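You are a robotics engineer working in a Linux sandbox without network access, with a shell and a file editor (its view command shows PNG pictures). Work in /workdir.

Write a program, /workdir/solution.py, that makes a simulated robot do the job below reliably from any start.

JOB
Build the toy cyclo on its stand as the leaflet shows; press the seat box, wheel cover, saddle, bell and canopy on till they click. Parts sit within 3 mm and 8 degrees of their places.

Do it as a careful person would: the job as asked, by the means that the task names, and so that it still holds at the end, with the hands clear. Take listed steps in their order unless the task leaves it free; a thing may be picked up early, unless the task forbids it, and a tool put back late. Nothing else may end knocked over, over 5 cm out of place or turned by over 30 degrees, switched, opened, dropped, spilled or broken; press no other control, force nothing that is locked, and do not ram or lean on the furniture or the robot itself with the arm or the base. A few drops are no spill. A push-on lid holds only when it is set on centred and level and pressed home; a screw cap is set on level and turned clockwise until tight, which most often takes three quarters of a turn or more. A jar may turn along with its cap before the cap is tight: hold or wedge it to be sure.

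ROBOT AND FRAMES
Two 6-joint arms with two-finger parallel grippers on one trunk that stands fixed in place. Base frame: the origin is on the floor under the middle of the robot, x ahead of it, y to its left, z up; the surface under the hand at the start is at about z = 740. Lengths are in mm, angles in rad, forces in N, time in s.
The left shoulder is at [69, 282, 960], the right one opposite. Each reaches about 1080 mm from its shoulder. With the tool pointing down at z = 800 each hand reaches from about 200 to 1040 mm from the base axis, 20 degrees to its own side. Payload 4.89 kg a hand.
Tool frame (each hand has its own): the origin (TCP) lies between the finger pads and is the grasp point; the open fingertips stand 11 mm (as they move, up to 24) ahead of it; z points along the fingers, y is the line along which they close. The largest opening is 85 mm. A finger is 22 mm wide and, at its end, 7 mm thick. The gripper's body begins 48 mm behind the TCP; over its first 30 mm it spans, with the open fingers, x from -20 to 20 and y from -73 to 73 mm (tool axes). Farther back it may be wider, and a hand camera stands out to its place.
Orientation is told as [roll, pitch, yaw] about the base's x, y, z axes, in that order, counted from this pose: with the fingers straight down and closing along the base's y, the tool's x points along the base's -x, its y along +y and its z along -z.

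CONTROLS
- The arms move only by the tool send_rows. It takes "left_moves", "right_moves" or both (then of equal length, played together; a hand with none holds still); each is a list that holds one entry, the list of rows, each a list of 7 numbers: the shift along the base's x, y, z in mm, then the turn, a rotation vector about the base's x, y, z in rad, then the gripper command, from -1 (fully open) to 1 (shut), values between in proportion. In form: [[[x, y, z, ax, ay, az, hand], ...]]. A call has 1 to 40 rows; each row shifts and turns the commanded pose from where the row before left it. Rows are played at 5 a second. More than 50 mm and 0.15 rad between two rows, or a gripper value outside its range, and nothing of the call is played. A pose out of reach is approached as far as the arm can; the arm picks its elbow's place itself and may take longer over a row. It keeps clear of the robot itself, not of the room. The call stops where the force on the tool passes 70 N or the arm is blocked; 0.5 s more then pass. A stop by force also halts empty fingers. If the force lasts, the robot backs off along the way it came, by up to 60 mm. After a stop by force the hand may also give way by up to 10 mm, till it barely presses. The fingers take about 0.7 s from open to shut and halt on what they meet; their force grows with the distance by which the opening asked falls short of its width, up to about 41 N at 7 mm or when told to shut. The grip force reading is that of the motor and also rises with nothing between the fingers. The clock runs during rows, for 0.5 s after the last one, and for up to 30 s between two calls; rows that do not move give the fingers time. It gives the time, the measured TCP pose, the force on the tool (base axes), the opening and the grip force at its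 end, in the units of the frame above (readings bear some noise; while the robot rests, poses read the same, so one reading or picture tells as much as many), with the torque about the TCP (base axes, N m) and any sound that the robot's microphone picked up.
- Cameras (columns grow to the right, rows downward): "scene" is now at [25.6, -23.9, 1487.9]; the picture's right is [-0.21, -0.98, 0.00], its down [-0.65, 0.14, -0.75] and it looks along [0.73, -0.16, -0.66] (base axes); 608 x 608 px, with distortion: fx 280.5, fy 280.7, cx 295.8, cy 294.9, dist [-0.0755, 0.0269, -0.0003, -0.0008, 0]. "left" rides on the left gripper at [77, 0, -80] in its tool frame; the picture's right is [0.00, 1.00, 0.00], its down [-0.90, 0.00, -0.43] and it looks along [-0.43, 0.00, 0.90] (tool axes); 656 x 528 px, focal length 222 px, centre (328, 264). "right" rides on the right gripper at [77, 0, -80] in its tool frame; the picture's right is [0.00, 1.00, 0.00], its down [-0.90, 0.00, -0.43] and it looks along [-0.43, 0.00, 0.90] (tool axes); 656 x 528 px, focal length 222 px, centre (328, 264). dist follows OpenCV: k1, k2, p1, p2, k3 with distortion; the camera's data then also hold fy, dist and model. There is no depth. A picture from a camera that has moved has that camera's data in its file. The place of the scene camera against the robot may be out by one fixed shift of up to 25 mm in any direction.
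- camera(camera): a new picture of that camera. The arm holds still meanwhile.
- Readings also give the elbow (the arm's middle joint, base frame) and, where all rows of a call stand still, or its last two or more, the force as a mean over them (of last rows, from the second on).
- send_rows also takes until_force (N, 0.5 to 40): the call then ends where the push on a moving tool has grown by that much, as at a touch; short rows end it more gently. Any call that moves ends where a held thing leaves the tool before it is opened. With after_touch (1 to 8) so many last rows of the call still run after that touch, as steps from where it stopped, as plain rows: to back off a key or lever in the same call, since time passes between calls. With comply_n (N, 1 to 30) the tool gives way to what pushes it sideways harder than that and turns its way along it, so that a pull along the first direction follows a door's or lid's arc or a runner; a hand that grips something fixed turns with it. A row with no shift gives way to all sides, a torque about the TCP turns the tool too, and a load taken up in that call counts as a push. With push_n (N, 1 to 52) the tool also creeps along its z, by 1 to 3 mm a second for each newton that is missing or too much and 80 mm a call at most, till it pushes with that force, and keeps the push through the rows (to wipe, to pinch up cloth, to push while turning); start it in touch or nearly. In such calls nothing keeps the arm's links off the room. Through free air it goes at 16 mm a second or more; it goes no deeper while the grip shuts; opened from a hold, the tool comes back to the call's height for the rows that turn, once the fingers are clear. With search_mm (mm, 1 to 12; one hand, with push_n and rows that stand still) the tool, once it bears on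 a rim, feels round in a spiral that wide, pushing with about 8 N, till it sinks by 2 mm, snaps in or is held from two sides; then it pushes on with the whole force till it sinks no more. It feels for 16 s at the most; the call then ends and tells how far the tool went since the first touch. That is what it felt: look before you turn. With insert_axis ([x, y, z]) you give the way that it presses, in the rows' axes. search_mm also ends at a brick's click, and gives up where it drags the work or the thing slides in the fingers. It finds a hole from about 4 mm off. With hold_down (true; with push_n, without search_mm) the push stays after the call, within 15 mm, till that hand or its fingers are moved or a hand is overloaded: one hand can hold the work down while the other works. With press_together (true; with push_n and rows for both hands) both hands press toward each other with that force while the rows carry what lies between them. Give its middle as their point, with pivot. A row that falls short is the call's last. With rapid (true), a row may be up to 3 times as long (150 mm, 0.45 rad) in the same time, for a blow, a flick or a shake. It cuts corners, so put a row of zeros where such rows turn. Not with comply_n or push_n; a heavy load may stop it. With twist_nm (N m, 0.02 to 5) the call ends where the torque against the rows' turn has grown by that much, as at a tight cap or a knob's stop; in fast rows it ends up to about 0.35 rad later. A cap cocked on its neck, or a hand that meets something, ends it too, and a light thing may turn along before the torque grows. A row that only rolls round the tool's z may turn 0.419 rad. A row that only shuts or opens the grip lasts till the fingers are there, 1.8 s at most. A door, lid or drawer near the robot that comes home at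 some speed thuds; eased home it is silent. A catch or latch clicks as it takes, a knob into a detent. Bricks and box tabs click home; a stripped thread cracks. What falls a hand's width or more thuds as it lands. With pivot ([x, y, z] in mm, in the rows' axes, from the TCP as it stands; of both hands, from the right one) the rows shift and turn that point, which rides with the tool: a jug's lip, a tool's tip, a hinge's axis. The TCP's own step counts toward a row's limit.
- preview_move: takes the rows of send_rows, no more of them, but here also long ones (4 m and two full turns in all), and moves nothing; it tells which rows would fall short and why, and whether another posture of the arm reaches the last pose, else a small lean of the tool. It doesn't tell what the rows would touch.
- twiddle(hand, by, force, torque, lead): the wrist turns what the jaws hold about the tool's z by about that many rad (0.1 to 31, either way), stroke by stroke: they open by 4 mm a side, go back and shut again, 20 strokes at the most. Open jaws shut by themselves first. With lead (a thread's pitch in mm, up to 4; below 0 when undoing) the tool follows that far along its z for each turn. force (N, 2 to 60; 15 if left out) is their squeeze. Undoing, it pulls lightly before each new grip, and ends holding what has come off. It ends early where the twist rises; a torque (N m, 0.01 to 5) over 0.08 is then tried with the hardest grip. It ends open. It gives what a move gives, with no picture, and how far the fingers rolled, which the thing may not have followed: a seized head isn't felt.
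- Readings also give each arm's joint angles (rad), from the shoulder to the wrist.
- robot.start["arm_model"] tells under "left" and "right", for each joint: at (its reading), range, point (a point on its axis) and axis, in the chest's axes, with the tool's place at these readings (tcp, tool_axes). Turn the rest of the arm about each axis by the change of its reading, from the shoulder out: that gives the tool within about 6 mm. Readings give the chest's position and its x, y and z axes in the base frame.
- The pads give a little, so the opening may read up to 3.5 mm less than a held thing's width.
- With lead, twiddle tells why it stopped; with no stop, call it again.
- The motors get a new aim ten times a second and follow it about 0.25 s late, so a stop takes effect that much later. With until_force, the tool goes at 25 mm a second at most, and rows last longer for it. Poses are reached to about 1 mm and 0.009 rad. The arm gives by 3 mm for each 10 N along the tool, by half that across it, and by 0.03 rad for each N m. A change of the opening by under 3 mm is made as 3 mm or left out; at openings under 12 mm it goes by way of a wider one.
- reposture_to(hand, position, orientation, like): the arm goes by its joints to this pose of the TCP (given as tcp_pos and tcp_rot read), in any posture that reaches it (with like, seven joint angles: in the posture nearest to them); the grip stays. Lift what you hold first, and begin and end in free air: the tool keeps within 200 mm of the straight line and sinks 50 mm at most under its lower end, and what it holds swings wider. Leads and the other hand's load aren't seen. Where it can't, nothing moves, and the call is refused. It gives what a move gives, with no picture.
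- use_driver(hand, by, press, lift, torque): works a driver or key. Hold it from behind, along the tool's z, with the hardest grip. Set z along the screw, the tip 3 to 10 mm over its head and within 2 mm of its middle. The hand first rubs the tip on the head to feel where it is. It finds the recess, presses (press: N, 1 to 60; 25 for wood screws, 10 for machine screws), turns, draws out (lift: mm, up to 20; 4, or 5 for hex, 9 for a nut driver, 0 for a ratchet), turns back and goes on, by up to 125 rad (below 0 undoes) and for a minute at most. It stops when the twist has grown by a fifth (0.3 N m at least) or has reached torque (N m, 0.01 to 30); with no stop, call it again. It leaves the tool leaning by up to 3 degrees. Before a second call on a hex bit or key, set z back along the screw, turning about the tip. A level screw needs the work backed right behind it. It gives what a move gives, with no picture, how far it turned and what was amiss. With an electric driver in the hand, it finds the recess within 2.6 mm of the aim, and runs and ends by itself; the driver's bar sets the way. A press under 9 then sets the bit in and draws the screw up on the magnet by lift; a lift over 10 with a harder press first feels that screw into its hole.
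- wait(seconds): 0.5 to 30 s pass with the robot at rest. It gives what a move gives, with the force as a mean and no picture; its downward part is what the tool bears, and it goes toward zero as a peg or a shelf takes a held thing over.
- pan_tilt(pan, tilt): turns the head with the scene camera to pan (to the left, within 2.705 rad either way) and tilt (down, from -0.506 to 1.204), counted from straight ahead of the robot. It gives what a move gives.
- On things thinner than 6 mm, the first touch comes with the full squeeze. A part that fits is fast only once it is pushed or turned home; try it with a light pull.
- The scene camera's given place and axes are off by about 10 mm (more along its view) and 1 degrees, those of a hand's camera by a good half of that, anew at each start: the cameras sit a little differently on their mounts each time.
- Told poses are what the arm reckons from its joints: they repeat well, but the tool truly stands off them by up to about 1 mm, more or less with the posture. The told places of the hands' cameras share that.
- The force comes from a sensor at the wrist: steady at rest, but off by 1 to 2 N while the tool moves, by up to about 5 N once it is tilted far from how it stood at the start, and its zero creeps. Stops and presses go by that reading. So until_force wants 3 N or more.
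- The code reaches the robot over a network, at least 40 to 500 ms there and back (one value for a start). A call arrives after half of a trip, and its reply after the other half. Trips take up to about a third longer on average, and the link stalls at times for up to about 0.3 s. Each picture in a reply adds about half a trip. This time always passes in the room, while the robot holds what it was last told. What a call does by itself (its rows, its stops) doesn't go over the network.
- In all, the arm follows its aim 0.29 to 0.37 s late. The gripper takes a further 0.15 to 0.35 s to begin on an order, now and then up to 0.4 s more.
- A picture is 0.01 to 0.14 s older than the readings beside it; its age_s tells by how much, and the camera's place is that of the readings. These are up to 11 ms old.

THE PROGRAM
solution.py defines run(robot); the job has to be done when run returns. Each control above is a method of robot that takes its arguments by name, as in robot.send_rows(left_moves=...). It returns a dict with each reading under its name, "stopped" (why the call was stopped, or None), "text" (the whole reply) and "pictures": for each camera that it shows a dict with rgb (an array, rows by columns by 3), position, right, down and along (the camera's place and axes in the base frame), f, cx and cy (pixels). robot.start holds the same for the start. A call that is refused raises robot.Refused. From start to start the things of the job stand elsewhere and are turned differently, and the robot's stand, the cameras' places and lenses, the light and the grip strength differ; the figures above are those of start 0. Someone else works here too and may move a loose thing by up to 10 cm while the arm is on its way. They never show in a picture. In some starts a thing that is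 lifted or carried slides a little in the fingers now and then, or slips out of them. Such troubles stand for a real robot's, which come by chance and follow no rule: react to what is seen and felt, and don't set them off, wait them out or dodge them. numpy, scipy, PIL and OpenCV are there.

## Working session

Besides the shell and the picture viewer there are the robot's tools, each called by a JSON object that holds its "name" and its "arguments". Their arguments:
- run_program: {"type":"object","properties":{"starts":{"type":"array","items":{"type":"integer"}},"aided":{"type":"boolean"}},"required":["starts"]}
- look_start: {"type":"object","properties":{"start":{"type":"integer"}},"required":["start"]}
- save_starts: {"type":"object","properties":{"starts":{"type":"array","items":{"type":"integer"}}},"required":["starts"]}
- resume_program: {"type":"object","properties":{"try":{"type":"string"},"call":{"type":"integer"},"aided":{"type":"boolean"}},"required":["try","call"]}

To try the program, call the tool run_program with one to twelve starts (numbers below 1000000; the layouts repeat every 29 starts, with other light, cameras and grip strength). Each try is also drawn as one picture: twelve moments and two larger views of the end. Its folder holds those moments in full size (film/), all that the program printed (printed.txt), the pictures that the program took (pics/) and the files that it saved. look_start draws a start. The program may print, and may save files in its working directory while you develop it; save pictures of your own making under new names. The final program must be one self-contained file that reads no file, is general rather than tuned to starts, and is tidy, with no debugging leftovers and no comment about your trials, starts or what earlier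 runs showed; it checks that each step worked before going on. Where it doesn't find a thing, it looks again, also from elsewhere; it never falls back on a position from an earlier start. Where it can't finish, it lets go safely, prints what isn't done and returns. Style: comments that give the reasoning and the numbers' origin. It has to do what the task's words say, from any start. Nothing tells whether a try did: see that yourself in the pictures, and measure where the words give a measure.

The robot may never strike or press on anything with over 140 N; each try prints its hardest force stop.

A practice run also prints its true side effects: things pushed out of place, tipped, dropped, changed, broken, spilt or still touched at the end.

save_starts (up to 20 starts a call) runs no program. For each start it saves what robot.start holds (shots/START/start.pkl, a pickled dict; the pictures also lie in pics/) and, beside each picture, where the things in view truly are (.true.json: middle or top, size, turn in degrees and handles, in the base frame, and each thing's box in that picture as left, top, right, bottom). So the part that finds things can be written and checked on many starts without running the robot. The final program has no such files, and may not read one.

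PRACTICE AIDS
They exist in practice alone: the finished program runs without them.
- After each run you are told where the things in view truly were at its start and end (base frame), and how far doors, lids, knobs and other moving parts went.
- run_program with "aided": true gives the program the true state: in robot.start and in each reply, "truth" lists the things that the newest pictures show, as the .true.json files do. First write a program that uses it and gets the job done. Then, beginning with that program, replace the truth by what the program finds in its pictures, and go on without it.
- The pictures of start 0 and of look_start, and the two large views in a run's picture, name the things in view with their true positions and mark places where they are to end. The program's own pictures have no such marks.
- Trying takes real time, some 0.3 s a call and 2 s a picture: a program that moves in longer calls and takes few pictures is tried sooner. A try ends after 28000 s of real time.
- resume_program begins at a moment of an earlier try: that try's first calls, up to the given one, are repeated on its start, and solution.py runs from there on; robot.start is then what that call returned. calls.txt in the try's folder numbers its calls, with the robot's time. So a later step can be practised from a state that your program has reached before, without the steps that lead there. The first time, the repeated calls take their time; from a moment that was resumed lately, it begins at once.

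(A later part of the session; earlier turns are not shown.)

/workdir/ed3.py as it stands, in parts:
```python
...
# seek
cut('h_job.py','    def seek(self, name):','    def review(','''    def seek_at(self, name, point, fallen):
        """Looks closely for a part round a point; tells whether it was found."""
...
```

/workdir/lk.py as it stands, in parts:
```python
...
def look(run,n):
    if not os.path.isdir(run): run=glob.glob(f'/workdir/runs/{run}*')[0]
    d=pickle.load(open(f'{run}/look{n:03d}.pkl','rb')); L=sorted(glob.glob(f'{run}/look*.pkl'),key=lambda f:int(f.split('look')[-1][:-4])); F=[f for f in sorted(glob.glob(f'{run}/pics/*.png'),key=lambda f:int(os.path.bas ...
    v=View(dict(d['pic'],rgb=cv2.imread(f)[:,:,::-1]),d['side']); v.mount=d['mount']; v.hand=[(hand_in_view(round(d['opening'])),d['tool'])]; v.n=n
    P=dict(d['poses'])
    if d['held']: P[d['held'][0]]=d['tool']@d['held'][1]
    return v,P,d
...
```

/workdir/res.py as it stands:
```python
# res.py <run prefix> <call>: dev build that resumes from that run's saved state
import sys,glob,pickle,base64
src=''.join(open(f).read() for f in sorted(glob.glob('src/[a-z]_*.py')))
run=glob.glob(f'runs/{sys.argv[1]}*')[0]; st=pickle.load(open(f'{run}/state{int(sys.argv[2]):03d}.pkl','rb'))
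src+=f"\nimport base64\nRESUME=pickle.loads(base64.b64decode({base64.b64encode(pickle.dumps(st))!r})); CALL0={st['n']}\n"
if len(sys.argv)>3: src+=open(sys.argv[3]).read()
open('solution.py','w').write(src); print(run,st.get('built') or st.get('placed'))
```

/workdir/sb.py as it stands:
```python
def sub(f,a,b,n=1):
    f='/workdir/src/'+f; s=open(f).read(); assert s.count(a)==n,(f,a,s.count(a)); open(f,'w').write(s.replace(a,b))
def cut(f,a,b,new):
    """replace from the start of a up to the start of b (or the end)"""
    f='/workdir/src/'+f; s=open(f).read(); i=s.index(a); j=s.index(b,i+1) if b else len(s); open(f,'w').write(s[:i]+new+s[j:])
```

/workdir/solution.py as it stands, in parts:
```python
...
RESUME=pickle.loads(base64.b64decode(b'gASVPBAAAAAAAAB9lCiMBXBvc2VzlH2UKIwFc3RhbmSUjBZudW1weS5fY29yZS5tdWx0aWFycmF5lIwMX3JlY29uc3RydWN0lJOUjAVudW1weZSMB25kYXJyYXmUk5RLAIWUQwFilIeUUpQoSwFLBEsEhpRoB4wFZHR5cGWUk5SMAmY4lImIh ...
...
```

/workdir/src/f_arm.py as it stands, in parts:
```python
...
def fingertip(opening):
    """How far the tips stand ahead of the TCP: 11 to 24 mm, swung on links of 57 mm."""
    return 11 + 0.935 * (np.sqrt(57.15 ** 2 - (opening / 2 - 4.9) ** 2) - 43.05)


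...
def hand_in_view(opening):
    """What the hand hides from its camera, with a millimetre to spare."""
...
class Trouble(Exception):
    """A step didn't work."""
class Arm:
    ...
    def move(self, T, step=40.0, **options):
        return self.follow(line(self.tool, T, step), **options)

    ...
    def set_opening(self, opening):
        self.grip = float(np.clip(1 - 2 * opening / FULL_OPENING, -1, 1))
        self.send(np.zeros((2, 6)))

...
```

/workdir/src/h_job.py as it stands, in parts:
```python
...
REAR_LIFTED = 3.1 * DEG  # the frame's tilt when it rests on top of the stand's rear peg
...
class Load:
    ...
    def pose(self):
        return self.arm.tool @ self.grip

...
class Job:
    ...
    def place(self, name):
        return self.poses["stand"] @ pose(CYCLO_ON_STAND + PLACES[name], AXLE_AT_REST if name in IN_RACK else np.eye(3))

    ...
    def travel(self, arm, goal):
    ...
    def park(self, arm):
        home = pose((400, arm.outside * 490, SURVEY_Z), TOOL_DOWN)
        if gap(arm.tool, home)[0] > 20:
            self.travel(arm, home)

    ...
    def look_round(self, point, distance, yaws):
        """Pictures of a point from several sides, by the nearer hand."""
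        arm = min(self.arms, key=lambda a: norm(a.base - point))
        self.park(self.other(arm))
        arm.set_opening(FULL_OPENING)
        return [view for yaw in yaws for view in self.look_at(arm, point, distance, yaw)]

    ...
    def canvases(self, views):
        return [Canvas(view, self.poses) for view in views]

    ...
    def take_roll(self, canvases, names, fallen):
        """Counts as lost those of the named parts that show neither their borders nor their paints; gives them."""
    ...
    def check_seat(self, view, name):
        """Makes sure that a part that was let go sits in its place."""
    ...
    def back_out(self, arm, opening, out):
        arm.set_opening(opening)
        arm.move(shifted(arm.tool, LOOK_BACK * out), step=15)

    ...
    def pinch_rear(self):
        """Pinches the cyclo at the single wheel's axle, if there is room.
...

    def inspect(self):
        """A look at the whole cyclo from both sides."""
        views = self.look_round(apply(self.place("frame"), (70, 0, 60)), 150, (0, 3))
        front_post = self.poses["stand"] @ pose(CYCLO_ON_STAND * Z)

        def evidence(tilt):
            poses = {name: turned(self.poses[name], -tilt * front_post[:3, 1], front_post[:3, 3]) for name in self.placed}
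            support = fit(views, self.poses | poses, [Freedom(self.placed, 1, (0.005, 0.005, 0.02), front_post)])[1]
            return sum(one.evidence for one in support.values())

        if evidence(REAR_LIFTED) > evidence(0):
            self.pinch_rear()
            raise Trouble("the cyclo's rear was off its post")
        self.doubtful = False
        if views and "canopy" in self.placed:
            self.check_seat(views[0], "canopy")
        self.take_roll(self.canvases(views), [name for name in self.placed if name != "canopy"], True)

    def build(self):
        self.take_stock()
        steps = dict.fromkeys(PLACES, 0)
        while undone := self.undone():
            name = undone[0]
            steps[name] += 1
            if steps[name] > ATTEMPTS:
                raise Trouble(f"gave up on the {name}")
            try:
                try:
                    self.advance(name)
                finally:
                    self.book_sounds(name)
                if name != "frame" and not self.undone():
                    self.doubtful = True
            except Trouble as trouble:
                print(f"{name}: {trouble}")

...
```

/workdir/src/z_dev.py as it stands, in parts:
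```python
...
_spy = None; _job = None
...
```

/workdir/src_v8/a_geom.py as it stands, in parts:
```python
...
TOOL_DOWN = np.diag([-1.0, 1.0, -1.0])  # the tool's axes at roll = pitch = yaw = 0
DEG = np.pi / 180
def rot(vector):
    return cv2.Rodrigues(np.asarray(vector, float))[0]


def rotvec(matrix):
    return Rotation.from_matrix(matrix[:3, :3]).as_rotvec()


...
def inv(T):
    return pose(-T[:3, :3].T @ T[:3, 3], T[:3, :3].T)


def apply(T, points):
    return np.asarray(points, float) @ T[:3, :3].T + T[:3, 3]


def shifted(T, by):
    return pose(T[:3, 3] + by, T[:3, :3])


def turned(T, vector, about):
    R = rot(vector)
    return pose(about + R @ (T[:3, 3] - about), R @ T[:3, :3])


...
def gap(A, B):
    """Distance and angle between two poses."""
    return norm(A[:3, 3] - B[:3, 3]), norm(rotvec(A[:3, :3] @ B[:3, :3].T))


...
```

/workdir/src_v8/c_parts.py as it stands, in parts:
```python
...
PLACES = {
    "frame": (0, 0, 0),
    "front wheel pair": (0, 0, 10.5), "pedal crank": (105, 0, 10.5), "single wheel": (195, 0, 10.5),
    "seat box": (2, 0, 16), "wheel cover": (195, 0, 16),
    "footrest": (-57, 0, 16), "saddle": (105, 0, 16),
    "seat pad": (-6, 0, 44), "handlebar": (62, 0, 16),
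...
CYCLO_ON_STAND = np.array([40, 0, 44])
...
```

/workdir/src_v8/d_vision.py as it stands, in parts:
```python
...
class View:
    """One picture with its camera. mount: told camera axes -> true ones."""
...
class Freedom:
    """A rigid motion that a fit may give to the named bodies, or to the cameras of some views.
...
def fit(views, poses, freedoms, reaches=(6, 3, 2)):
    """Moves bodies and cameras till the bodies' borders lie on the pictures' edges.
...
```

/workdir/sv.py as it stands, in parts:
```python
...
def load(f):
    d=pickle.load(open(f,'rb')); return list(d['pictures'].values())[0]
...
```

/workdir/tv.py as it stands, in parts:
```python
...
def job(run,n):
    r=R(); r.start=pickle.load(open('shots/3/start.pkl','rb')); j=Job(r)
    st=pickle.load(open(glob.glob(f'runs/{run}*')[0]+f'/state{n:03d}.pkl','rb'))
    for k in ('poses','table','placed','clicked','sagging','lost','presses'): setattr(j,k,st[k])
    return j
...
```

```bash
cd /workdir && cat src/d_vision.py; cat tv.py; ls runs/041_start98/look*
```

```text
# ----------------------------------------------------------------------------
# Pictures and edge fitting
# ----------------------------------------------------------------------------

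def tint(rgb):
    """Log brightness and two log colour ratios: light and colour cast only add to them."""
    r, g, b = np.moveaxis(np.log(np.asarray(rgb, np.float32) + 12), -1, 0)
    return np.stack([(r + g + b) / 3, r - g, g - b], -1)


GAMMA = 2.2  # of the pictures; edges blur in linear light
EDGE_WEIGHTS = np.array([0.45, 1.3, 1.0], np.float32)  # shadows change brightness, not colour
CREASE_STEP = (0.12, 0, 0)  # two faces of one paint differ by about a quarter in brightness
# What lies behind a border may be in the thing's shadow: its loss of log brightness, and the trust in that.
SHADES = ((0, 1), (0.35, 0.8), (0.7, 0.8))


class View:
    """One picture with its camera. mount: told camera axes -> true ones."""

    def __init__(self, picture, side=None):
        self.rgb = picture["rgb"].astype(np.float32)
        self.light = 255 * (self.rgb / 255) ** GAMMA
        self.tints = tint(cv2.GaussianBlur(self.rgb, (0, 0), 0.7))
        axes = np.array([picture["right"], picture["down"], picture["along"]]).T
        self.told = pose(picture["position"], Rotation.from_matrix(axes).as_matrix())
        self.f = np.array([picture["f"], picture.get("fy", picture["f"])])
        self.centre = np.array([picture["cx"], picture["cy"]]) - 0.5
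        self.dist = np.array(picture.get("dist", np.zeros(5)), float)
        self.side, self.mount, self.hand = side, np.eye(4), []

    @property
    def camera(self):
        return self.told @ self.mount

    def pixels(self, local):
        """Pixels of points given in the camera's axes."""
        xy = local[..., :2] / np.maximum(local[..., 2:], 1e-3)
        if self.dist.any():
            k1, k2, p1, p2, k3 = self.dist
            x, y = xy[..., 0], xy[..., 1]
            r2 = np.minimum(x * x + y * y, 4.0)
            radial = 1 + r2 * (k1 + r2 * (k2 + r2 * k3))
            xy = np.stack([x * radial + 2 * p1 * x * y + p2 * (r2 + 2 * x * x),
                           y * radial + 2 * p2 * x * y + p1 * (r2 + 2 * y * y)], -1)
        return xy * self.f + self.centre

    def project(self, points):
        return self.pixels(apply(inv(self.camera), points))

    def rays(self, pixels):
        xy = (pixels - self.centre) / self.f
        if self.dist.any():
            xy = cv2.undistortPoints(xy.reshape(-1, 1, 2), np.eye(3), self.dist).reshape(xy.shape)
        return unit(np.c_[xy, np.ones(len(xy))]) @ self.camera[:3, :3].T

    def inside(self, pixels, margin=3):
        size = np.array(self.rgb.shape[1::-1])
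        return ((pixels > margin) & (pixels < size - 1 - margin)).all(-1)


def sample(image, pixels):
    pixels = pixels.astype(np.float32)
    return cv2.remap(image, pixels[..., 0], pixels[..., 1], cv2.INTER_LINEAR,
                     borderMode=cv2.BORDER_REPLICATE)


def outline(view, shape, T, others, spacing=2.5):
    """The visible borders that a shape would show at pose T.

    Gives per border point: its place on the shape, the way across it in the
    picture (toward the farther side), the step in tint that is due there, and
    whether it is a mere crease between like paints, which shows by its shading alone.
    """
    to_camera = inv(view.camera) @ T
    eye = inv(to_camera)[:3, 3]
    sight = shape.edge_point - eye
    front_a, front_b = dot(shape.edge_face_a, sight) < 0, dot(shape.edge_face_b, sight) < 0
    bend = dot(shape.edge_face_a, shape.edge_face_b)
    rim = front_a != front_b
    k = np.flatnonzero(rim | (front_a & front_b & (bend < 0.8)))
    points, way = shape.edge_point[k], shape.edge_way[k]
    local = apply(to_camera, points)
    at = view.pixels(local)
    along = view.pixels(apply(to_camera, points + 0.1 * way)) - at
    # A rounded edge shows its rim a little inside of the sharp one.
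    faces = shape.edge_face_a[k] + shape.edge_face_b[k]
    out = unit(np.cross(way, sight[k]))
    out *= np.sign(dot(out, faces))[:, None]
    points = points + (rim[k] * shape.edge_bevel[k])[:, None] * (out - faces / (1 + bend[k])[:, None])
    # Thin the samples out to one for every few pixels of border.
    share = np.minimum(norm(along) * 10 * shape.edge_length[k] / spacing, 1)
    keep = (local[:, 2] > 15) & view.inside(at) & (k * 0.618034 % 1 < share)
    points, at, along, distance = points[keep], at[keep], unit(along[keep]), norm(local[keep])
    across = np.c_[-along[:, 1], along[:, 0]]
    if not len(points):
        return points, across, points, np.zeros(0, bool)
    rays = view.rays(np.vstack([at + d * across for d in (-2.2, -0.9, 0, 0.9, 2.2)]))
    far, owner, paint, normal = cast(view.camera[:3, 3], rays, [(shape, T)] + others + view.hand)
    far, owner, paint, normal = far.reshape(5, -1), owner.reshape(5, -1), paint.reshape(5, -1), normal.reshape(5, -1, 3)
    due = (TINTS[paint[3]] - TINTS[paint[1]]) * EDGE_WEIGHTS
    crease = norm(due) < 0.1
    way = np.where(far[3] >= far[1], 1, -1)[:, None]
    across, due = way * across, way * due
    due[crease] = CREASE_STEP
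    keep = ((far[2] > distance - 2) & (paint[0] == paint[1]) & (paint[3] == paint[4])
            & ((owner[1] == 0) | (owner[3] == 0)) & (paint != PAINT["hand"]).all(0)
            & ~(crease & (dot(normal[1], normal[3]) > 0.6)))
    return points[keep], across[keep], due[keep], crease[keep]


def find_edges(view, at, across, due, crease, reach):
    """Searches across each border point for its step: pixel and clearness (0 to 1)."""
    t = np.arange(-reach - 1, reach + 1.01, 0.5)
    profile = sample(view.tints, at[:, None] + t[:, None] * across[:, None]) * EDGE_WEIGHTS
    step = profile[:, 4:] - profile[:, :-4]
    t = t[2:-2]
    response = 0
    for shade, trust in SHADES:
        shaded = due - np.outer(~crease, shade * EDGE_WEIGHTS[0] * X)
        along = dot(step, unit(shaded)[:, None])
        along[crease] = np.abs(along[crease])  # either face may be the brighter one
        along *= np.clip(along / (norm(step) + 1e-6), 0, 1)  # steps of another colour count less
        response = np.maximum(response, trust * along / (0.5 * np.maximum(norm(shaded), CREASE_STEP[0])[:, None]))
    strength = np.minimum(response, 1.5)
    peak = np.zeros_like(response, bool)
    peak[:, 1:-1] = (response[:, 1:-1] >= response[:, :-2]) & (response[:, 1:-1] > response[:, 2:])
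    score = np.where(peak, strength * np.exp(-0.5 * (t / reach) ** 2), 0)
    best = score.argmax(1)
    clear = np.where(score.max(1) > 0, np.clip(strength[np.arange(len(at)), best], 0, 1), 0)
    found = at + t[best][:, None] * across
    # The logarithm draws a blurred edge to its dark side, so the fine place is the
    # centroid of the step in the plain values, with brightness again counting less.
    u = np.arange(-2, 2.01, 0.5)
    for _ in range(2):
        values = sample(view.light, found[:, None] + u[:, None] * across[:, None])
        rise = values[:, -2:].mean(1) - values[:, :2].mean(1)
        grey = unit(values.mean(1))
        rise -= (0.85 * ~crease * dot(rise, grey))[:, None] * grey
        slope = np.maximum(dot(np.diff(values, axis=1), rise[:, None]), 0) ** 2
        found += (slope @ (u[1:] - 0.25) / (slope.sum(1) + 1e-6))[:, None] * across
    return found, clear


class Freedom:
    """A rigid motion that a fit may give to the named bodies, or to the cameras of some views.

    shift and turn are the spreads expected along and about the frame's axes.
    """

    def __init__(self, moves, shift, turn, frame=None):
        self.moves, self.frame = moves, frame
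        self.spread = np.r_[np.broadcast_to(shift, 3), np.broadcast_to(turn, 3)] + 1e-6
        self.amount = np.zeros(6)

    @property
    def motion(self):
        return pose(self.amount[:3], rot(self.amount[3:]))


class Support:
    """How well the pictures bear out a body's borders."""

    def __init__(self):
        self.borders = self.matched = self.evidence = 0.0

    def add(self, matched, crease):
        self.borders += (~crease).sum()
        self.matched += matched[~crease].sum()
        self.evidence += (matched - 0.4).sum()  # by chance, some 0.2 to 0.3 of the points match

    @property
    def share(self):
        return self.matched / max(self.borders, 1)


def fit(views, poses, freedoms, reaches=(6, 3, 2)):
    """Moves bodies and cameras till the bodies' borders lie on the pictures' edges.

    Gives the new poses and the support of each body that was free. reaches are the
    pixels searched on either side of a border in each round.
    """
    start, poses, mounts = poses, dict(poses), [view.mount for view in views]
    cameras_free = any(f.frame is None for f in freedoms)
    names = [n for n in poses if cameras_free or any(n in f.moves for f in freedoms)]
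    spread = np.concatenate([f.spread for f in freedoms])
    for reach in reaches:
        borders = []
        for view, name in itertools.product(views, names):
            others = [(SHAPES[n], T) for n, T in poses.items() if n != name]
            points, across, due, crease = outline(view, SHAPES[name], poses[name], others)
            if len(points) > 3:
                at = view.project(apply(poses[name], points))
                borders.append((view, name, points, across, crease, *find_edges(view, at, across, due, crease, reach)))
        for _ in range(4):
            amounts = np.concatenate([f.amount for f in freedoms])
            normal, pull = np.diag(spread ** -2), amounts / spread ** 2
            support = {name: Support() for name in names}
            for view, name, points, across, crease, found, clear in borders:
                world = apply(poses[name], points)
                local = apply(inv(view.camera), world)
                miss = dot(view.pixels(local) - found, across)
                slope = across * view.f / local[:, 2:]
                slope = np.c_[slope, -dot(slope, local[:, :2]) / local[:, 2]] @ view.camera[:3, :3].T
                jacobian = np.zeros((len(miss), len(spread)))
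                for k, f in enumerate(freedoms):
                    if name in f.moves or view in f.moves:
                        frame, sign = (view.camera, -1) if f.frame is None else (f.frame, 1)
                        lever = np.cross(world - frame[:3, 3], slope)
                        jacobian[:, 6 * k:6 * k + 6] = sign * np.c_[slope @ frame[:3, :3], lever @ frame[:3, :3]]
                # An edge is found to 0.4 px; those of one body in one picture share an error of 0.06 px and 0.05 mm.
                weight = clear ** 2 * np.where(crease, 0.3, 1) / (1 + (miss / (0.25 * reach)) ** 2)
                weight /= 0.4 ** 2 + (0.06 ** 2 + (0.05 * view.f[0] / local[:, 2]) ** 2) * len(miss)
                normal += jacobian.T @ (jacobian * weight[:, None])
                pull += jacobian.T @ (weight * miss)
                support[name].add(clear * np.exp(-0.5 * (miss / 0.8) ** 2), crease)
            for f, change in zip(freedoms, np.linalg.solve(normal, pull).reshape(-1, 6)):
                f.amount = f.amount - change
            for name in names:
                poses[name] = start[name]
                for f in freedoms:
                    if name in f.moves:
                        poses[name] = f.frame @ f.motion @ inv(f.frame) @ poses[name]
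            for view, mount in zip(views, mounts):
                view.mount = functools.reduce(np.matmul, [f.motion for f in freedoms if view in f.moves], mount)
    return poses, support
# top view of a state: tv.py run call [part]
from dev import *
class R: pass
def job(run,n):
    r=R(); r.start=pickle.load(open('shots/3/start.pkl','rb')); j=Job(r)
    st=pickle.load(open(glob.glob(f'runs/{run}*')[0]+f'/state{n:03d}.pkl','rb'))
    for k in ('poses','table','placed','clicked','sagging','lost','presses'): setattr(j,k,st[k])
    return j
def top(P,centre,half=160,size=560,hands=()):
    im=np.full((size,size,3),235,'u1'); s=size/(2*half)
    px=lambda p:np.c_[size/2-(p[:,1]-centre[1])*s,size/2-(p[:,0]-centre[0])*s].astype(np.int32)
    items=[(apply(T,so.corners),so.paint) for n,T in P.items() for so in SHAPES[n].solids]
    for c,paint in sorted(items,key=lambda c:c[0][:,2].max()):
        t=TINTS[PAINT[paint]]; b=np.exp(t[0])*200; col=np.clip([b*np.exp(-t[1]/3-2*t[2]/3),b*np.exp(-t[1]/3+t[2]/3),b*np.exp(2*t[1]/3+t[2]/3)],0,255)
        h=cv2.convexHull(px(c)); cv2.fillConvexPoly(im,h,col.tolist()); cv2.polylines(im,[h],True,(60,60,60))
    for T,op in hands:
        for so in hand_solids(round(op),False): cv2.polylines(im,[cv2.convexHull(px(apply(T,so.corners)))],True,(255,0,255))
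    return im
if __name__=='__main__':
    ims=[]
    for a in sys.argv[1:]:
        run,n,part=a.split(','); j=job(run,int(n)); ims.append(top(j.poses,apply(j.poses[part],SHAPES[part].middle)))
    cv2.imwrite('v/a.png',tile(ims,3))
runs/041_start98/look667.pkl
runs/041_start98/look670.pkl
runs/041_start98/look674.pkl
runs/041_start98/look677.pkl
runs/041_start98/look688.pkl
runs/041_start98/look692.pkl
runs/041_start98/look694.pkl
runs/041_start98/look703.pkl
runs/041_start98/look705.pkl
runs/041_start98/look714.pkl
runs/041_start98/look716.pkl
runs/041_start98/look725.pkl
runs/041_start98/look727.pkl
runs/041_start98/look736.pkl
runs/041_start98/look738.pkl
runs/041_start98/look747.pkl
runs/041_start98/look749.pkl
runs/041_start98/look758.pkl
runs/041_start98/look760.pkl
runs/041_start98/look769.pkl
runs/041_start98/look771.pkl
runs/041_start98/look780.pkl
runs/041_start98/look782.pkl
runs/041_start98/look791.pkl
runs/041_start98/look793.pkl
runs/041_start98/look802.pkl
runs/041_start98/look804.pkl
runs/041_start98/look813.pkl
runs/041_start98/look815.pkl
runs/041_start98/look819.pkl
runs/041_start98/look823.pkl
runs/041_start98/look829.pkl
runs/041_start98/look832.pkl
runs/041_start98/look834.pkl
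runs/041_start98/look838.pkl
runs/041_start98/look842.pkl
runs/041_start98/look846.pkl
runs/041_start98/look850.pkl
```

```bash
cd /workdir && cat src/e_find.py; cat src/a_geom.py | head -120
```

```text
# ----------------------------------------------------------------------------
# Finding things on the table
# ----------------------------------------------------------------------------

WORK_AREA = np.array([(230, -800), (1200, 540)])  # all that the hands reach
TABLE_TOP = np.array([(-550, -360), (785, 420)])  # in the axes of the stand, which is screwed to it
SIGHTS = unit(np.array([d for d in itertools.product((-2, -1, 0, 1, 2), repeat=3) if max(map(abs, d)) == 2], float))
ON_TABLE, ANY_WAY = np.eye(6)[[0, 1, 5]], 0.6 * np.eye(6)  # the ways in which a thing can move: shift, turn
RANDOM = np.random.default_rng(0)


def in_area(points, area):
    return ((points[..., :2] > area[0]) & (points[..., :2] < area[1])).all(-1)


class Canvas:
    """A view at half size: how well each pixel matches each paint, and what is known to be there."""

    def __init__(self, view, known):
        self.view, self.eye, self.drawn = view, view.camera[:3, 3], {}
        rows, self.columns = view.rgb.shape[0] // 2, view.rgb.shape[1] // 2
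        pixels = 2.0 * np.mgrid[:self.columns, :rows].T.reshape(-1, 2)
        self.rays = view.rays(pixels)
        self.hand_far, _, self.hand_paint, _ = cast(self.eye, self.rays, view.hand)
        ground = self.eye + self.rays * ((TABLE_Z - self.eye[2]) / np.minimum(self.rays[:, 2:], -1e-3))
        self.usable = in_area(ground, WORK_AREA) & np.isinf(self.hand_far)
        if "stand" in known:  # the robot's dark base, beyond the table's edge, looks like tyres
            self.usable &= in_area(apply(inv(known["stand"]), ground), TABLE_TOP)
        bare = self.usable & np.isinf(self._draw(known)[0])
        tints = view.tints[:2 * rows:2, :2 * self.columns:2].reshape(-1, 3)
        table = self._table_tint(tints, pixels / view.centre - 1, bare if bare.sum() > 500 else np.isinf(self.hand_far))
        self.match = self._matches(tints - table)

    @staticmethod
    def _table_tint(tints, at, bare):
        """The table is the main bright thing in view; a quadratic follows its lighting."""
        u, v = at.T
        terms = np.c_[np.ones(len(u)), u, v, u * u, u * v, v * v]
        t, b = tints[bare][::5], terms[bare][::5]
        level, bend = np.median(t[t[:, 0] >= np.median(t[:, 0])], 0), np.zeros((6, 3))
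        for width in (2, 1.5, 1, 1):
            weight = np.exp(-0.5 * norm((t - level - b @ bend) / np.multiply(width, (0.08, 0.02, 0.03))) ** 2)[:, None]
            stiffness = np.diag([1e-6, 1, 1, 1, 1, 1]) * 0.002 * len(t)
            bend = np.linalg.solve(b.T @ (b * weight) + stiffness, b.T @ (weight * (t - level)))
        return level + terms @ bend

    @staticmethod
    def _matches(tints):
        """Per paint and pixel, 1 where no paint fits better, falling to 0."""
        likelihood = []
        for mean, (gloss,) in zip(TINTS, GLOSS):
            a, b = unit(mean[1:] - TINTS[PAINT["grey"], 1:] + 1e-3)
            scale = np.array([(1 / 0.27, 0, 0), np.array((0, a, b)) / gloss, np.array((0, -b, a)) / (0.012 + 0.3 * gloss)])
            miss = (tints - mean).astype(np.float32) @ scale.T.astype(np.float32)
            likelihood.append((1 + dot(miss, miss) / 5) ** -4 / np.float32(gloss))
        return (likelihood / np.maximum(np.max(likelihood, 0), 0.02)) ** 0.7

    def _draw(self, poses):
        """Per pixel, the distance and the paint of the nearest of these bodies."""
        nearest, paint = self.hand_far, self.hand_paint
        for name, T in poses.items():
            if name not in self.drawn or self.drawn[name][0] is not T:
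                far, _, painted, _ = cast(self.eye, self.rays, [(SHAPES[name], T)])
                self.drawn[name] = T, far.astype(np.float32), painted.astype(np.uint8)
            _, far, painted = self.drawn[name]
            nearest, paint = np.minimum(nearest, far), np.where(far < nearest, painted, paint)
        return nearest, paint

    def narrow_to(self, point, radius):
        """Keeps searches to the surroundings of a point."""
        self.usable &= norm(np.cross(self.rays, point - self.eye)) < radius

    def explain(self, poses):
        """Takes these bodies as known; gain is then what each paint would explain better."""
        self.far, paint = self._draw(poses)
        # A pixel that matches neither paint counts a little against the new one.
        self.gain = self.match - np.maximum(self.match[paint, np.arange(len(paint))], 0.3 * (1 - self.match))


@functools.cache
def skin_in_sight(shape):
    """Some skin points, their paints and normals, and their areas where they show toward each of SIGHTS."""
    k = np.linspace(0, len(shape.skin) - 1, min(len(shape.skin), 320)).astype(int)
    points, areas = shape.skin[k], []
    for way in SIGHTS:
        eye = shape.middle + 3000 * way
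        far = cast(eye, unit(points - eye), [(shape, np.eye(4))])[0]
        areas.append(far > norm(points - eye) - 0.5)
    areas = np.array(areas) * shape.skin_area.sum() / len(k)
    keep = (areas.max(0) > 0) & ~np.isin(shape.skin_paint[k], [PAINT[p] for p in ("cream", "spokes", "steel")])  # these tell nothing
    return points[keep], shape.skin_paint[k][keep], shape.skin_normal[k][keep], areas[:, keep]


def on_table(name, T):
    """A thing turned as at T, touching the table, with its middle over the origin."""
    shape = SHAPES[name]
    return shifted(T, -np.r_[apply(T, shape.middle)[:2], apply(T, shape.corners)[:, 2].min() - TABLE_Z])


@functools.cache
def resting_poses(name):
    """The ways in which a thing can lie on the table, at the origin; the upright one first."""
    shape = SHAPES[name]
    hull, weight_at = ConvexHull(shape.corners), shape.weight_at
    height = -(hull.equations[:, :3] @ weight_at + hull.equations[:, 3])
    downs = [-Z]
    for k in np.argsort(height):
        down = hull.equations[k, :3]
        foot = weight_at + height[k] * down
        stable = (hull.equations[:, :3] @ foot + hull.equations[:, 3]).max() < 0.01
        if name in ROUND:
            new = all(abs((apply(same, downs) - down) @ ROUND[name]).min() > 0.2 for same in SAME_AFTER[name])
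        else:
            new = all(max(apply(same, downs) @ down) < 0.9 for same in SAME_AFTER[name])
        if stable and new:
            downs.append(down)
    return [on_table(name, pose(axes=swing_onto(down, -Z))) for down in downs]


def middles(shape, poses):
    return poses[:, :3, :3] @ shape.middle + poses[:, :3, 3]


def nudged(shape, poses, shifts, turns):
    """Many poses, each turned about the shape's middle and shifted."""
    moved = poses.copy()
    moved[:, :3, :3] = Rotation.from_rotvec(turns).as_matrix() @ poses[:, :3, :3]
    moved[:, :3, 3] += middles(shape, poses) + shifts - middles(shape, moved)
    return moved


def painted_area(canvases, shape, poses):
    """Per pose: the area (mm2, summed over the views) that it explains, and that which it shows."""
    points, paints, normals, areas = skin_in_sight(shape)
    explained, shown = np.zeros(len(poses)), np.zeros(len(poses))
    for canvas in canvases:
        T = inv(canvas.view.camera) @ poses
        local = points @ T[:, :3, :3].transpose(0, 2, 1) + T[:, None, :3, 3]
        way = -np.einsum("hi,hij->hj", middles(shape, T), T[:, :3, :3])
        at = canvas.view.pixels(local)
        inside = canvas.view.inside(at)
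        column, row = np.moveaxis(np.where(inside[..., None], at / 2 + 0.5, 0).astype(int), -1, 0)
        k = row * canvas.columns + column
        distance = np.sqrt(dot(local, local))
        facing = np.maximum(way @ normals.T - dot(points - shape.middle, normals), 0) / distance
        area = areas[(way @ SIGHTS.T).argmax(1)] * facing * (inside & (distance < canvas.far[k]))
        explained += dot(area, canvas.gain[paints, k])
        shown += area.sum(1)
    return explained, shown


def first_guesses(canvases, shape, rests, count, tumbled):
    """Random poses that each put a skin point on the ray of a pixel with that point's paint."""
    points, paints, *_ = skin_in_sight(shape)
    guesses = [np.zeros((0, 4, 4))]
    for canvas, paint in itertools.product(canvases, np.unique(paints)):
        pixels, own = np.flatnonzero(canvas.usable & (canvas.gain[paint] > 0.6)), points[paints == paint]
        n = min(int(count / len(canvases) * len(own) / len(points)) + 1, 30 * len(pixels))
        if n:
            T = nudged(shape, RANDOM.choice(rests, n), 0, RANDOM.uniform(0, 2 * np.pi, (n, 1)) * Z)
            if tumbled:  # leaning on something, or lying on it
                T = nudged(shape, T, RANDOM.exponential(30, (n, 1)) * Z, RANDOM.normal(0, 0.25, (n, 3)))
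            rays = canvas.rays[RANDOM.choice(pixels, n)]
            point = np.einsum("hij,hj->hi", T[:, :3, :3], RANDOM.choice(own, n)) + T[:, :3, 3]
            T[:, :3, 3] += canvas.eye + rays * (point[:, 2:] - canvas.eye[2]) / rays[:, 2:] - point
            guesses.append(T)
    guesses = np.vstack(guesses)
    return guesses[in_area(middles(shape, guesses), WORK_AREA)]


def distinct(name, poses, scores, apart, count):
    """The indices of the best poses that differ from each other in place or by 25 degrees."""
    chosen, order, at = [], np.argsort(-scores), middles(SHAPES[name], poses)
    while len(order) and len(chosen) < count:
        best = order[0]
        chosen.append(best)
        order = order[(norm(at[order] - at[best]) > apart) | (likeness(name, poses[order], poses[best]).max(0) < 0.9)]
    return chosen


def climb(canvases, shape, poses, steps, ways):
    """Improves each pose by random steps of falling size (mm)."""
    for step in np.repeat(steps, len(ways) - 3 or 1):
        change = step * RANDOM.normal(size=(10 * len(poses), len(ways))) @ ways
        change[::10] = 0
        tries = nudged(shape, np.repeat(poses, 10, axis=0), change[:, :3], change[:, 3:] * 1.5 / shape.radius)
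        scores = painted_area(canvases, shape, tries)[0].reshape(-1, 10)
        poses = tries[10 * np.arange(len(poses)) + scores.argmax(1)]
    return poses, scores.max(1)


def search(canvases, name, rests, tumbled):
    """The few poses at which a thing explains most of the pictures."""
    shape, rests, ways = SHAPES[name], np.array(rests), ANY_WAY if tumbled else ON_TABLE
    poses = first_guesses(canvases, shape, rests, 1600 * min(len(rests), 3), tumbled)
    if not len(poses):
        return []
    reach = min(0.25 * shape.radius + 3, 30)
    poses = poses[distinct(name, poses, painted_area(canvases, shape, poses)[0], reach, 24)]
    poses, scores = climb(canvases, shape, poses, np.geomspace(reach, 3, 6), ways)
    # Most parts look much the same turned round, so the best place gets all turns and sides.
    best = poses[scores.argmax()]
    if tumbled:
        turns = nudged(shape, np.tile(best, (24, 1, 1)), 0, Rotation.create_group("O").as_rotvec() @ best[:3, :3].T)
    else:
        rest = rests[(rests[:, 2, :3] @ best[2, :3]).argmax()]
        yaws = rotvec(best[:3, :3] @ rest[:3, :3].T)[2] + np.tile(np.arange(4) * np.pi / 2, len(rests))
        turns = nudged(shape, np.repeat(rests, 4, axis=0), apply(best, shape.middle) * (1, 1, 0), np.outer(yaws, Z))
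    poses = np.vstack([poses[distinct(name, poses, scores, reach, 6)], turns])
    poses, scores = climb(canvases, shape, poses, np.geomspace(0.7 * reach, 0.7, 10), ways)
    least = scores.max() - 0.3 * abs(scores.max())
    return [poses[k] for k in distinct(name, poses, scores, reach, 6 if tumbled else 4) if scores[k] > least]


def search_between_pads(canvas, name, T, tool, down):
    """The few poses at which a part that may have slid from T in the fingers explains most of a picture."""
    shape, (x, y, z) = SHAPES[name], tool[:3, :3].T
    sunk = np.array([shifted(T, by * down) for by in np.arange(2, 26, 0.5)])  # farther, it would have left the pads
    turns = RANDOM.normal(0, 0.12, (600, 1)) * y
    shifts = RANDOM.uniform((-12, -6), (12, 26), (600, 2)) @ (np.cross(y, down), down)
    poses = nudged(shape, np.tile(T, (600, 1, 1)), shifts + np.cross(turns, apply(T, shape.middle) - tool[:3, 3]), turns)
    poses = poses[distinct(name, poses, painted_area([canvas], shape, poses)[0], 5, 8)]
    ways = np.array([np.r_[x, 0, 0, 0], np.r_[z, 0, 0, 0], np.r_[0, 0, 0, 0.5 * y]])
    poses, scores = climb([canvas], shape, poses, np.geomspace(2.5, 0.5, 6), ways)
    return [*sunk[distinct(name, sunk, painted_area([canvas], shape, sunk)[0], 3, 2)], *poses[distinct(name, poses, scores, 4, 2)]]


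def upright(T):
    return T[2, 2] > 0.9995


def floor_under(name, T, known):
    """How far above the table lies the surface under a thing's middle."""
    shape = SHAPES[name]
    points = np.vstack([apply(U, SHAPES[other].points) for other, U in known.items()])
    middle, reach = apply(T, shape.middle), 0.3 * shape.radius
    return within(points, middle - (reach, reach, np.inf), middle + (reach, reach, 0))[:, 2].max(initial=TABLE_Z) - TABLE_Z


def loose_freedom(name, T, shift):
    """The freedom of a loose thing; unless it stands upright, its height and tilt are unsure too."""
    tilt, lift = (0.002, 0.2) if upright(T) or name == "bell" else (0.15, 2.0)
    turn = min(2 * shift / SHAPES[name].radius, 0.3)
    return Freedom([name], (shift, shift, lift), (tilt, tilt, turn), pose(apply(T, SHAPES[name].middle)))


def misfit(name, T, known):
    """By how many mm a thing would sink into the table or into other things, or float above them."""
    shape = SHAPES[name]
    gaps = [clearance(shape.solids, T, apply(U, SHAPES[other].points)) for other, U in known.items()]
    return abs(min([apply(T, shape.corners)[:, 2].min() - TABLE_Z] + gaps))


class Sighting(NamedTuple):
    pose: np.ndarray
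    area: float  # that it explains, mm2
    paint_share: float  # of the area that it shows
    support: Support

    @property
    def plausible(self):
        """A thing shows 0.4 to 0.95 of its paint and 0.35 to 0.95 of its borders; by chance both stay under 0.3."""
        borders, share = self.support.borders, self.support.share
        return borders > 100 and share > 0.55 or borders > 15 and min(self.paint_share, share) > 0.22 and (
            share > 0.42 or self.paint_share + share > 0.9)


def sighting(canvases, name, known, T, freedom, reaches=(5, 4, 3, 2)):
    """Fits a thing from pose T on, and weighs the result."""
    for canvas in canvases:
        canvas.explain(known)
    poses, support = fit([canvas.view for canvas in canvases], {**known, name: T}, [freedom], reaches)
    explained, shown = np.ravel(painted_area(canvases, SHAPES[name], poses[name][None]))
    return Sighting(poses[name], explained, explained / max(shown, 1), support[name])


def find(canvases, name, known, rests, tumbled=False, expected=()):
    """The best sighting of a thing, or None. Of about equal ones the expected, or else an upright one, wins."""
    for canvas in canvases:
        canvas.explain(known)
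    askew = search(canvases, name, rests, True) if tumbled else []
    guesses = [*expected, *askew * (name != "bell")]  # the bell is too small to lean, and too glossy to show a tilt
    for floor in {0, *(floor_under(name, T, known) for T in askew[:1])}:
        for sides in (rests[:1], rests[1:]) if tumbled else [rests]:
            guesses += search(canvases, name, [shifted(T, floor * Z) for T in sides], False)
    found = [sighting(canvases, name, known, T, loose_freedom(name, T, 5)) for T in guesses]
    if not found:
        return None
    most_area, most_evidence = max(max(s.area for s in found), 1), max(max(s.support.evidence for s in found), 10)
    merits = [2 * s.area / most_area + s.support.evidence / most_evidence
              + (0.2 if k < len(expected) else 0.1 * upright(s.pose) - (s.support.borders < 10))
              - (0.1 * np.clip(misfit(name, s.pose, known) - 2, 0, 8) if tumbled else 0) for k, s in enumerate(found)]
    return found[np.argmax(merits)]
import functools
import itertools
import re
from typing import NamedTuple

import cv2
import numpy as np
from scipy.spatial import ConvexHull, cKDTree
from scipy.spatial.transform import Rotation

# ----------------------------------------------------------------------------
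# Poses: 4 x 4 matrices, mm and rad
# ----------------------------------------------------------------------------

X, Y, Z = np.eye(3)
TOOL_DOWN = np.diag([-1.0, 1.0, -1.0])  # the tool's axes at roll = pitch = yaw = 0
DEG = np.pi / 180


def rot(vector):
    return cv2.Rodrigues(np.asarray(vector, float))[0]


def rotvec(matrix):
    return Rotation.from_matrix(matrix[:3, :3]).as_rotvec()


def swing_onto(a, b):
    """The shortest turn that lays direction a onto b."""
    return Rotation.align_vectors([b], [a])[0].as_matrix()


def pose(position=(0, 0, 0), axes=np.eye(3)):
    T = np.eye(4)
    T[:3, :3], T[:3, 3] = axes, position
    return T


def inv(T):
    return pose(-T[:3, :3].T @ T[:3, 3], T[:3, :3].T)


def apply(T, points):
    return np.asarray(points, float) @ T[:3, :3].T + T[:3, 3]


def shifted(T, by):
    return pose(T[:3, 3] + by, T[:3, :3])


def turned(T, vector, about):
    R = rot(vector)
    return pose(about + R @ (T[:3, 3] - about), R @ T[:3, :3])


def between(A, B, share):
    turn = rotvec(B[:3, :3] @ A[:3, :3].T)
    return pose(A[:3, 3] + share * (B[:3, 3] - A[:3, 3]), rot(share * turn) @ A[:3, :3])


def gap(A, B):
    """Distance and angle between two poses."""
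    return norm(A[:3, 3] - B[:3, 3]), norm(rotvec(A[:3, :3] @ B[:3, :3].T))


def norm(v):
    return np.linalg.norm(v, axis=-1)


def unit(v):
    return v / np.maximum(norm(v), 1e-9)[..., None]


def dot(a, b):
    return (a * b).sum(-1)


# ----------------------------------------------------------------------------
# Shapes: unions of convex solids
# ----------------------------------------------------------------------------

class Solid:
    """The convex body between two polygons with equally many corners."""

    def __init__(self, ring_a, ring_b, paint, bevel=0.5):
        a, b = np.array(ring_a, float), np.array(ring_b, float)
        n = len(a)
        self.corners = np.vstack([a, b])
        self.middle = self.corners.mean(0)
        self.low, self.high = self.corners.min(0), self.corners.max(0)
        self.paint, self.bevel = paint, bevel
        i = np.arange(n)
        j = (i + 1) % n
        caps = [np.cross(r - r.mean(0), r[j] - r.mean(0)).sum(0) for r in (a, b)]
        normals = unit(np.vstack([np.cross(b[j] - a[i], b[i] - a[j]), caps]))
        on_face = np.vstack([a, a[:1], b[:1]])
        self.normals = normals * np.sign(dot(normals, on_face - self.middle))[:, None]
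        self.offsets = dot(self.normals, on_face)
        self.faces = [[k, m, n + m, n + k] for k, m in zip(i, j)] + [list(i), list(n + i)]
        # Each edge: its two corners and its two faces.
        self.edges = np.vstack([np.c_[i, j, i, 0 * i + n], np.c_[n + i, n + j, i, 0 * i + n + 1],
                                np.c_[j, n + j, i, j]])

    def depth(self, points):
        """About the distance of points from the solid; below 0 inside."""
        return (self.normals @ points.T - self.offsets[:, None]).max(0)


def prism(outline, axis, start, end, paint, bevel=0.5):
    """An outline, given in the two other axes, drawn out along axis 0, 1 or 2."""
    outline = np.array(outline, float)
    return Solid(np.insert(outline, axis, start, 1), np.insert(outline, axis, end, 1), paint, bevel)


def box(x0, x1, y0, y1, z0, z1, paint, bevel=0.5):
    return prism([(x0, y0), (x1, y0), (x1, y1), (x0, y1)], 2, z0, z1, paint, bevel)


def circle(u, v, radius, sides):
    angle = (np.arange(sides) + 0.5) * 2 * np.pi / sides
```

```bash
cd /workdir && cat dev.py | head -60; python3 - <<'E'
import pickle,glob
for r in sorted(glob.glob('/workdir/runs/0[34]*')):
    out=[]
    for f in sorted(glob.glob(r+'/look*.pkl')):
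        d=pickle.load(open(f,'rb')); t=d['truth'].get('cyclo frame')
        if t and 'frame' in d['built'] and t['tilt']>0: out.append((int(f[-7:-4]),t['tilt']))
    if out: print(r,out[:30])
E
```

```text
import pickle,glob,json,sys,os,time
for _f in sorted(glob.glob('/workdir/src/[a-y]_*.py')): exec(compile(open(_f).read(),_f,'exec'))
np.set_printoptions(precision=2,suppress=True,linewidth=170)
def loadview(f):
    d=pickle.load(open(f,'rb')); side,p=list(d['pictures'].items())[0]
    v=View(p,side); v.d=d; v.name=os.path.basename(f)[:-4]; return v
def tile(ims,cols):
    h=max(i.shape[0] for i in ims); w=max(i.shape[1] for i in ims)
    ims=[np.pad(i,((0,h-i.shape[0]),(0,w-i.shape[1]),(0,0))) for i in ims]
    while len(ims)%cols: ims.append(np.zeros_like(ims[0]))
    return np.vstack([np.hstack(ims[i:i+cols]) for i in range(0,len(ims),cols)])
def yawpose(x,y,z,deg): return pose((x,y,z),rot(Z*deg*DEG))
def survey(s):
    out,te,ts=pickle.load(open(f'/workdir/runs/008_start{s}/survey.pkl','rb'))
    views=[]
    for side,p,tool,op in out:
        v=View(p,side); v.hand=[(hand_in_view(round(op)),tool)]; views.append(v)
    return views,te
def truth_poses(te):
    P={}
    for n,t in te.items():
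        n={'cyclo frame':'frame'}.get(n,n); c=np.array(t['centre']); R=rot(Z*t['yaw']*DEG)
        if n=='leaflet':
            R=rot(Z*(t['yaw']-90)*DEG); P[n]=pose(np.r_[c[:2],740]+R@(96.5,0,0),R); continue
        if n=='saddle' and t['tilt']>45: continue
        if n in('single wheel','pedal crank','front wheel pair'): P[n]=pose(c,R@rot(-15*DEG*Y)); continue
        m=SHAPES[n].middle
        P[n]=pose(np.r_[c[:2],740]-R@(m[0],m[1],0),R)
    if 'single wheel' in P: P['rack']=yawpose(*P['single wheel'][:2,3],740,-90)
    return P
def overlay(v,poses,S=1,crop=None,names=None):
    im=cv2.resize(v.rgb[:,:,::-1].clip(0,255).astype('u1'),None,fx=S,fy=S,interpolation=cv2.INTER_CUBIC)
    for n,T in poses.items():
        if names and n not in names: continue
        pts,ac,due,cr=outline(v,SHAPES[n],T,[(SHAPES[m],U) for m,U in poses.items() if m!=n])
        for p,c in zip((v.project(apply(T,pts))+0.5)*S,cr):
            x,y=int(p[0]),int(p[1]); im[y:y+1+(S>2),x:x+1+(S>2)]=(255,255,0) if c else (255,0,255)
    if crop is not None: im=im[int(crop[1]*S):int(crop[3]*S),int(crop[0]*S):int(crop[2]*S)]
    return im
def show(T): return f"{np.round(T[:3,3],1)} {np.round(Rotation.from_matrix(T[:3,:3]).as_euler('xyz',degrees=True),1)}"
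STARTS=[29,32,34,36,37,40,42,45,51,52]
/workdir/runs/031_start93 [(205, 3), (212, 3), (214, 3), (216, 3), (220, 3), (223, 3), (229, 3), (232, 3), (237, 3), (241, 3), (244, 3), (250, 3), (257, 3), (260, 3), (267, 3), (270, 3), (272, 3), (274, 3), (279, 3), (282, 3), (285, 3), (290, 3), (293, 3), (298, 3), (301, 3), (306, 3), (309, 3), (311, 3), (316, 3), (319, 3)]
```

```bash
cd /workdir && python3 - <<'E'
from sb import *
cut('h_job.py', "    def inspect(", "    def build(", '''    def front_tilt(self, views):
        """How far the cyclo is tilted about the stand's front post."""
        post = self.poses["stand"] @ pose(CYCLO_ON_STAND * Z)
        fits = []
        for tilt in (0, REAR_LIFTED):
            poses = {name: turned(self.poses[name], -tilt * post[:3, 1], post[:3, 3]) for name in self.placed}
            freedoms = [Freedom(self.placed, 1, (0.005, 0.02, 0.02), post), Freedom(["stand"] + self.placed, 1, 0.002, post)]
            poses, support = fit(views, self.poses | poses, freedoms)
            fits.append((sum(one.evidence for one in support.values()), -rotvec(inv(poses["stand"]) @ poses["frame"])[1]))
        return max(fits)[1]

    def inspect(self):
        """A look at the whole cyclo from both sides."""
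        views = self.look_round(apply(self.place("frame"), (70, 0, 60)), 150, (0, 3))
        if self.front_tilt(views) > REAR_LIFTED / 2:
            self.pinch_rear()
            raise Trouble("the cyclo's rear was off its post")
        self.doubtful = False
        if views and "canopy" in self.placed:
            self.check_seat(views[0], "canopy")
        self.take_roll(self.canvases(views), [name for name in self.placed if name != "canopy"], True)

''')
sub('h_job.py','front_tilt','cyclo_tilt',2)
E
cat lk.py; cat > t37.py <<'E'
from tv import *
def lookview(run,n):
    d=pickle.load(open(f'{run}/look{n:03d}.pkl','rb'))
    f=glob.glob(f'{run}/pics/*{n:03d}_{d["side"]}.png')
    rgb=cv2.imread(f[0])[:,:,::-1]
    v=View(dict(d['pic'],rgb=rgb),d['side']); v.mount=d['mount']; v.hand=[(hand_in_view(round(d['opening'])),d['tool'])]
    return v,d
if __name__=='__main__':
  run='runs/041_start98'
  j=job('041',688)
  for a in (692,703,714,725,736,813,832):
    vs=[lookview(run,n)[0] for n in (a,a+2)]
    t=time.time(); print(a,j.cyclo_tilt(vs)/DEG,time.time()-t)
E
ls runs/041_start98/pics | head -5; python3 t37.py
```

```text
# lk.py run n1 n2 ... : overlay of the model on saved looks (env S scale, C crop or P part, N columns, RAW)
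from dev import *
def look(run,n):
    if not os.path.isdir(run): run=glob.glob(f'/workdir/runs/{run}*')[0]
    d=pickle.load(open(f'{run}/look{n:03d}.pkl','rb')); L=sorted(glob.glob(f'{run}/look*.pkl'),key=lambda f:int(f.split('look')[-1][:-4])); F=[f for f in sorted(glob.glob(f'{run}/pics/*.png'),key=lambda f:int(os.path.basename(f).split('_')[0])) if '/000_' not in f and 'scene' not in f]; f=F[len(F)-len(L)+L.index(f'{run}/look{n:03d}.pkl')]
    v=View(dict(d['pic'],rgb=cv2.imread(f)[:,:,::-1]),d['side']); v.mount=d['mount']; v.hand=[(hand_in_view(round(d['opening'])),d['tool'])]; v.n=n
    P=dict(d['poses'])
    if d['held']: P[d['held'][0]]=d['tool']@d['held'][1]
    return v,P,d
def looks(run): return sorted(int(f.split('look')[-1][:-4]) for f in glob.glob(glob.glob(f'/workdir/runs/{run}*')[0]+'/look*.pkl'))
def zoom(v,P,name,size=440,raw=False,T=None):
    T=P[name] if T is None else T
    px=v.project(apply(T,SHAPES[name].corners)); c=(px.min(0)+px.max(0))/2; h=max((px.max(0)-px.min(0)).max()/2*1.25,20); S=size/(2*h)
    M=np.array([[S,0,size/2-S*c[0]],[0,S,size/2-S*c[1]]]); im=cv2.warpAffine((255*(v.rgb[:,:,::-1]/255)**0.8).astype('u1'),M,(size,size),flags=cv2.INTER_CUBIC)
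    if not raw:
        pts,ac,due,cr=outline(v,SHAPES[name],T,[(SHAPES[m],U) for m,U in P.items() if m!=name])
        for p,k in zip(v.project(apply(T,pts))@M[:,:2].T+M[:,2],cr): cv2.circle(im,(int(round(p[0])),int(round(p[1]))),1,(255,255,0) if k else (255,0,255),-1)
    cv2.putText(im,str(v.n),(5,20),0,0.7,(0,255,0),2); return im
if __name__=='__main__':
    ims=[]; S=float(os.environ.get('S',1)); crop=eval(os.environ.get('C','(0,0,656,450)'))
    for n in map(int,sys.argv[2:]):
        v,P,d=look(sys.argv[1],n)
        if os.environ.get('P'):
            name=os.environ['P']; T=P.get(name); 
            if T is None: T=last
            last=T; ims.append(zoom(v,P,name,raw=bool(os.environ.get('RAW')),T=T)); continue
        im=overlay(v,P if not os.environ.get('RAW') else {},S,crop).copy(); cv2.putText(im,str(n),(5,20),0,0.7,(0,255,0),2); ims.append(im)
    cv2.imwrite('v/a.png',tile(ims,int(os.environ.get('N',3))))
723_right.json
723_right.png
727_left.json
727_left.png
730_left.jsonTraceback (most recent call last):
  File "/workdir/t37.py", line 12, in <module>
    vs=[lookview(run,n)[0] for n in (a,a+2)]
        ~~~~~~~~^^^^^^^
  File "/workdir/t37.py", line 5, in lookview
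    rgb=cv2.imread(f[0])[:,:,::-1]
                   ~^^^
IndexError: list index out of range
```

```bash
cd /workdir && cat > t37.py <<'E'
from tv import *
from lk import look
j=job('041',688)
for a in (692,703,714,725,736,813,832):
    vs=[look('041',n)[0] for n in (a,a+2)]
    t=time.time(); print(a,j.cyclo_tilt(vs)/DEG,time.time()-t)
E
python3 t37.py
```

```text
692 0.22766934514535658 1.139188528060913
703 0.24285191297994752 1.0965871810913086
714 0.22418276939425355 1.0972702503204346
725 0.2687472819939693 1.0610978603363037
736 0.35124761503887614 1.0936646461486816
813 0.17421641255472073 1.0941929817199707
832 0.15047517345051153 1.1007230281829834
```

```bash
cd /workdir && cat > ex.py <<'E'
RESUME['clicked'] = ['seat box','wheel cover','saddle','bell','canopy']; RESUME['suspects'] = ['wheel cover','bell','saddle','canopy']
_build = Job.build
def _say(j, what): print(what, _spy.n, [(n, _spy.truth[n]['centre'], _spy.truth[n]['tilt']) for n in ('cyclo frame', 'wheel cover', 'seat box', 'backrest', 'canopy')])
def _b(j):
    _build(j); _say(j, 'built')
    tips = j.poses["stand"] @ pose(CYCLO_ON_STAND + PLACES["single wheel"] + 20 * Z); arm = j.arms[1]
    tool = min([tips @ pose(fingertip(46.8) * Z, rot(yaw * Z) @ TOOL_DOWN) for yaw in (0, np.pi)], key=lambda T: gap(T, arm.tool)[1])
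    j.park(j.arms[0]); arm.set_opening(64); j.travel(arm, shifted(tool, 70 * Z)); arm.move(tool, step=8); arm.set_opening(44)
    post = apply(j.poses['stand'], CYCLO_ON_STAND * Z); ax = j.poses['stand'][:3, 1]
    up = turned(tool, -3.8 * DEG * ax, post); arm.move(up, step=2)
    side = turned(up, 1.3 * DEG * Z, post); arm.move(side, step=2); arm.move(turned(side, 0.6 * DEG * ax, post), step=1)
    j.back_out(arm, 64, Z); arm.look(); _say(j, 'lifted')
    j.doubtful = True; _build(j); _say(j, 'again')
Job.build = _b
E
python3 res.py 039 689 ex.py
```

```text
runs/039_start98 ['frame', 'front wheel pair', 'pedal crank', 'single wheel', 'seat box', 'wheel cover', 'footrest', 'saddle', 'seat pad', 'handlebar', 'bell', 'backrest', 'canopy']
```

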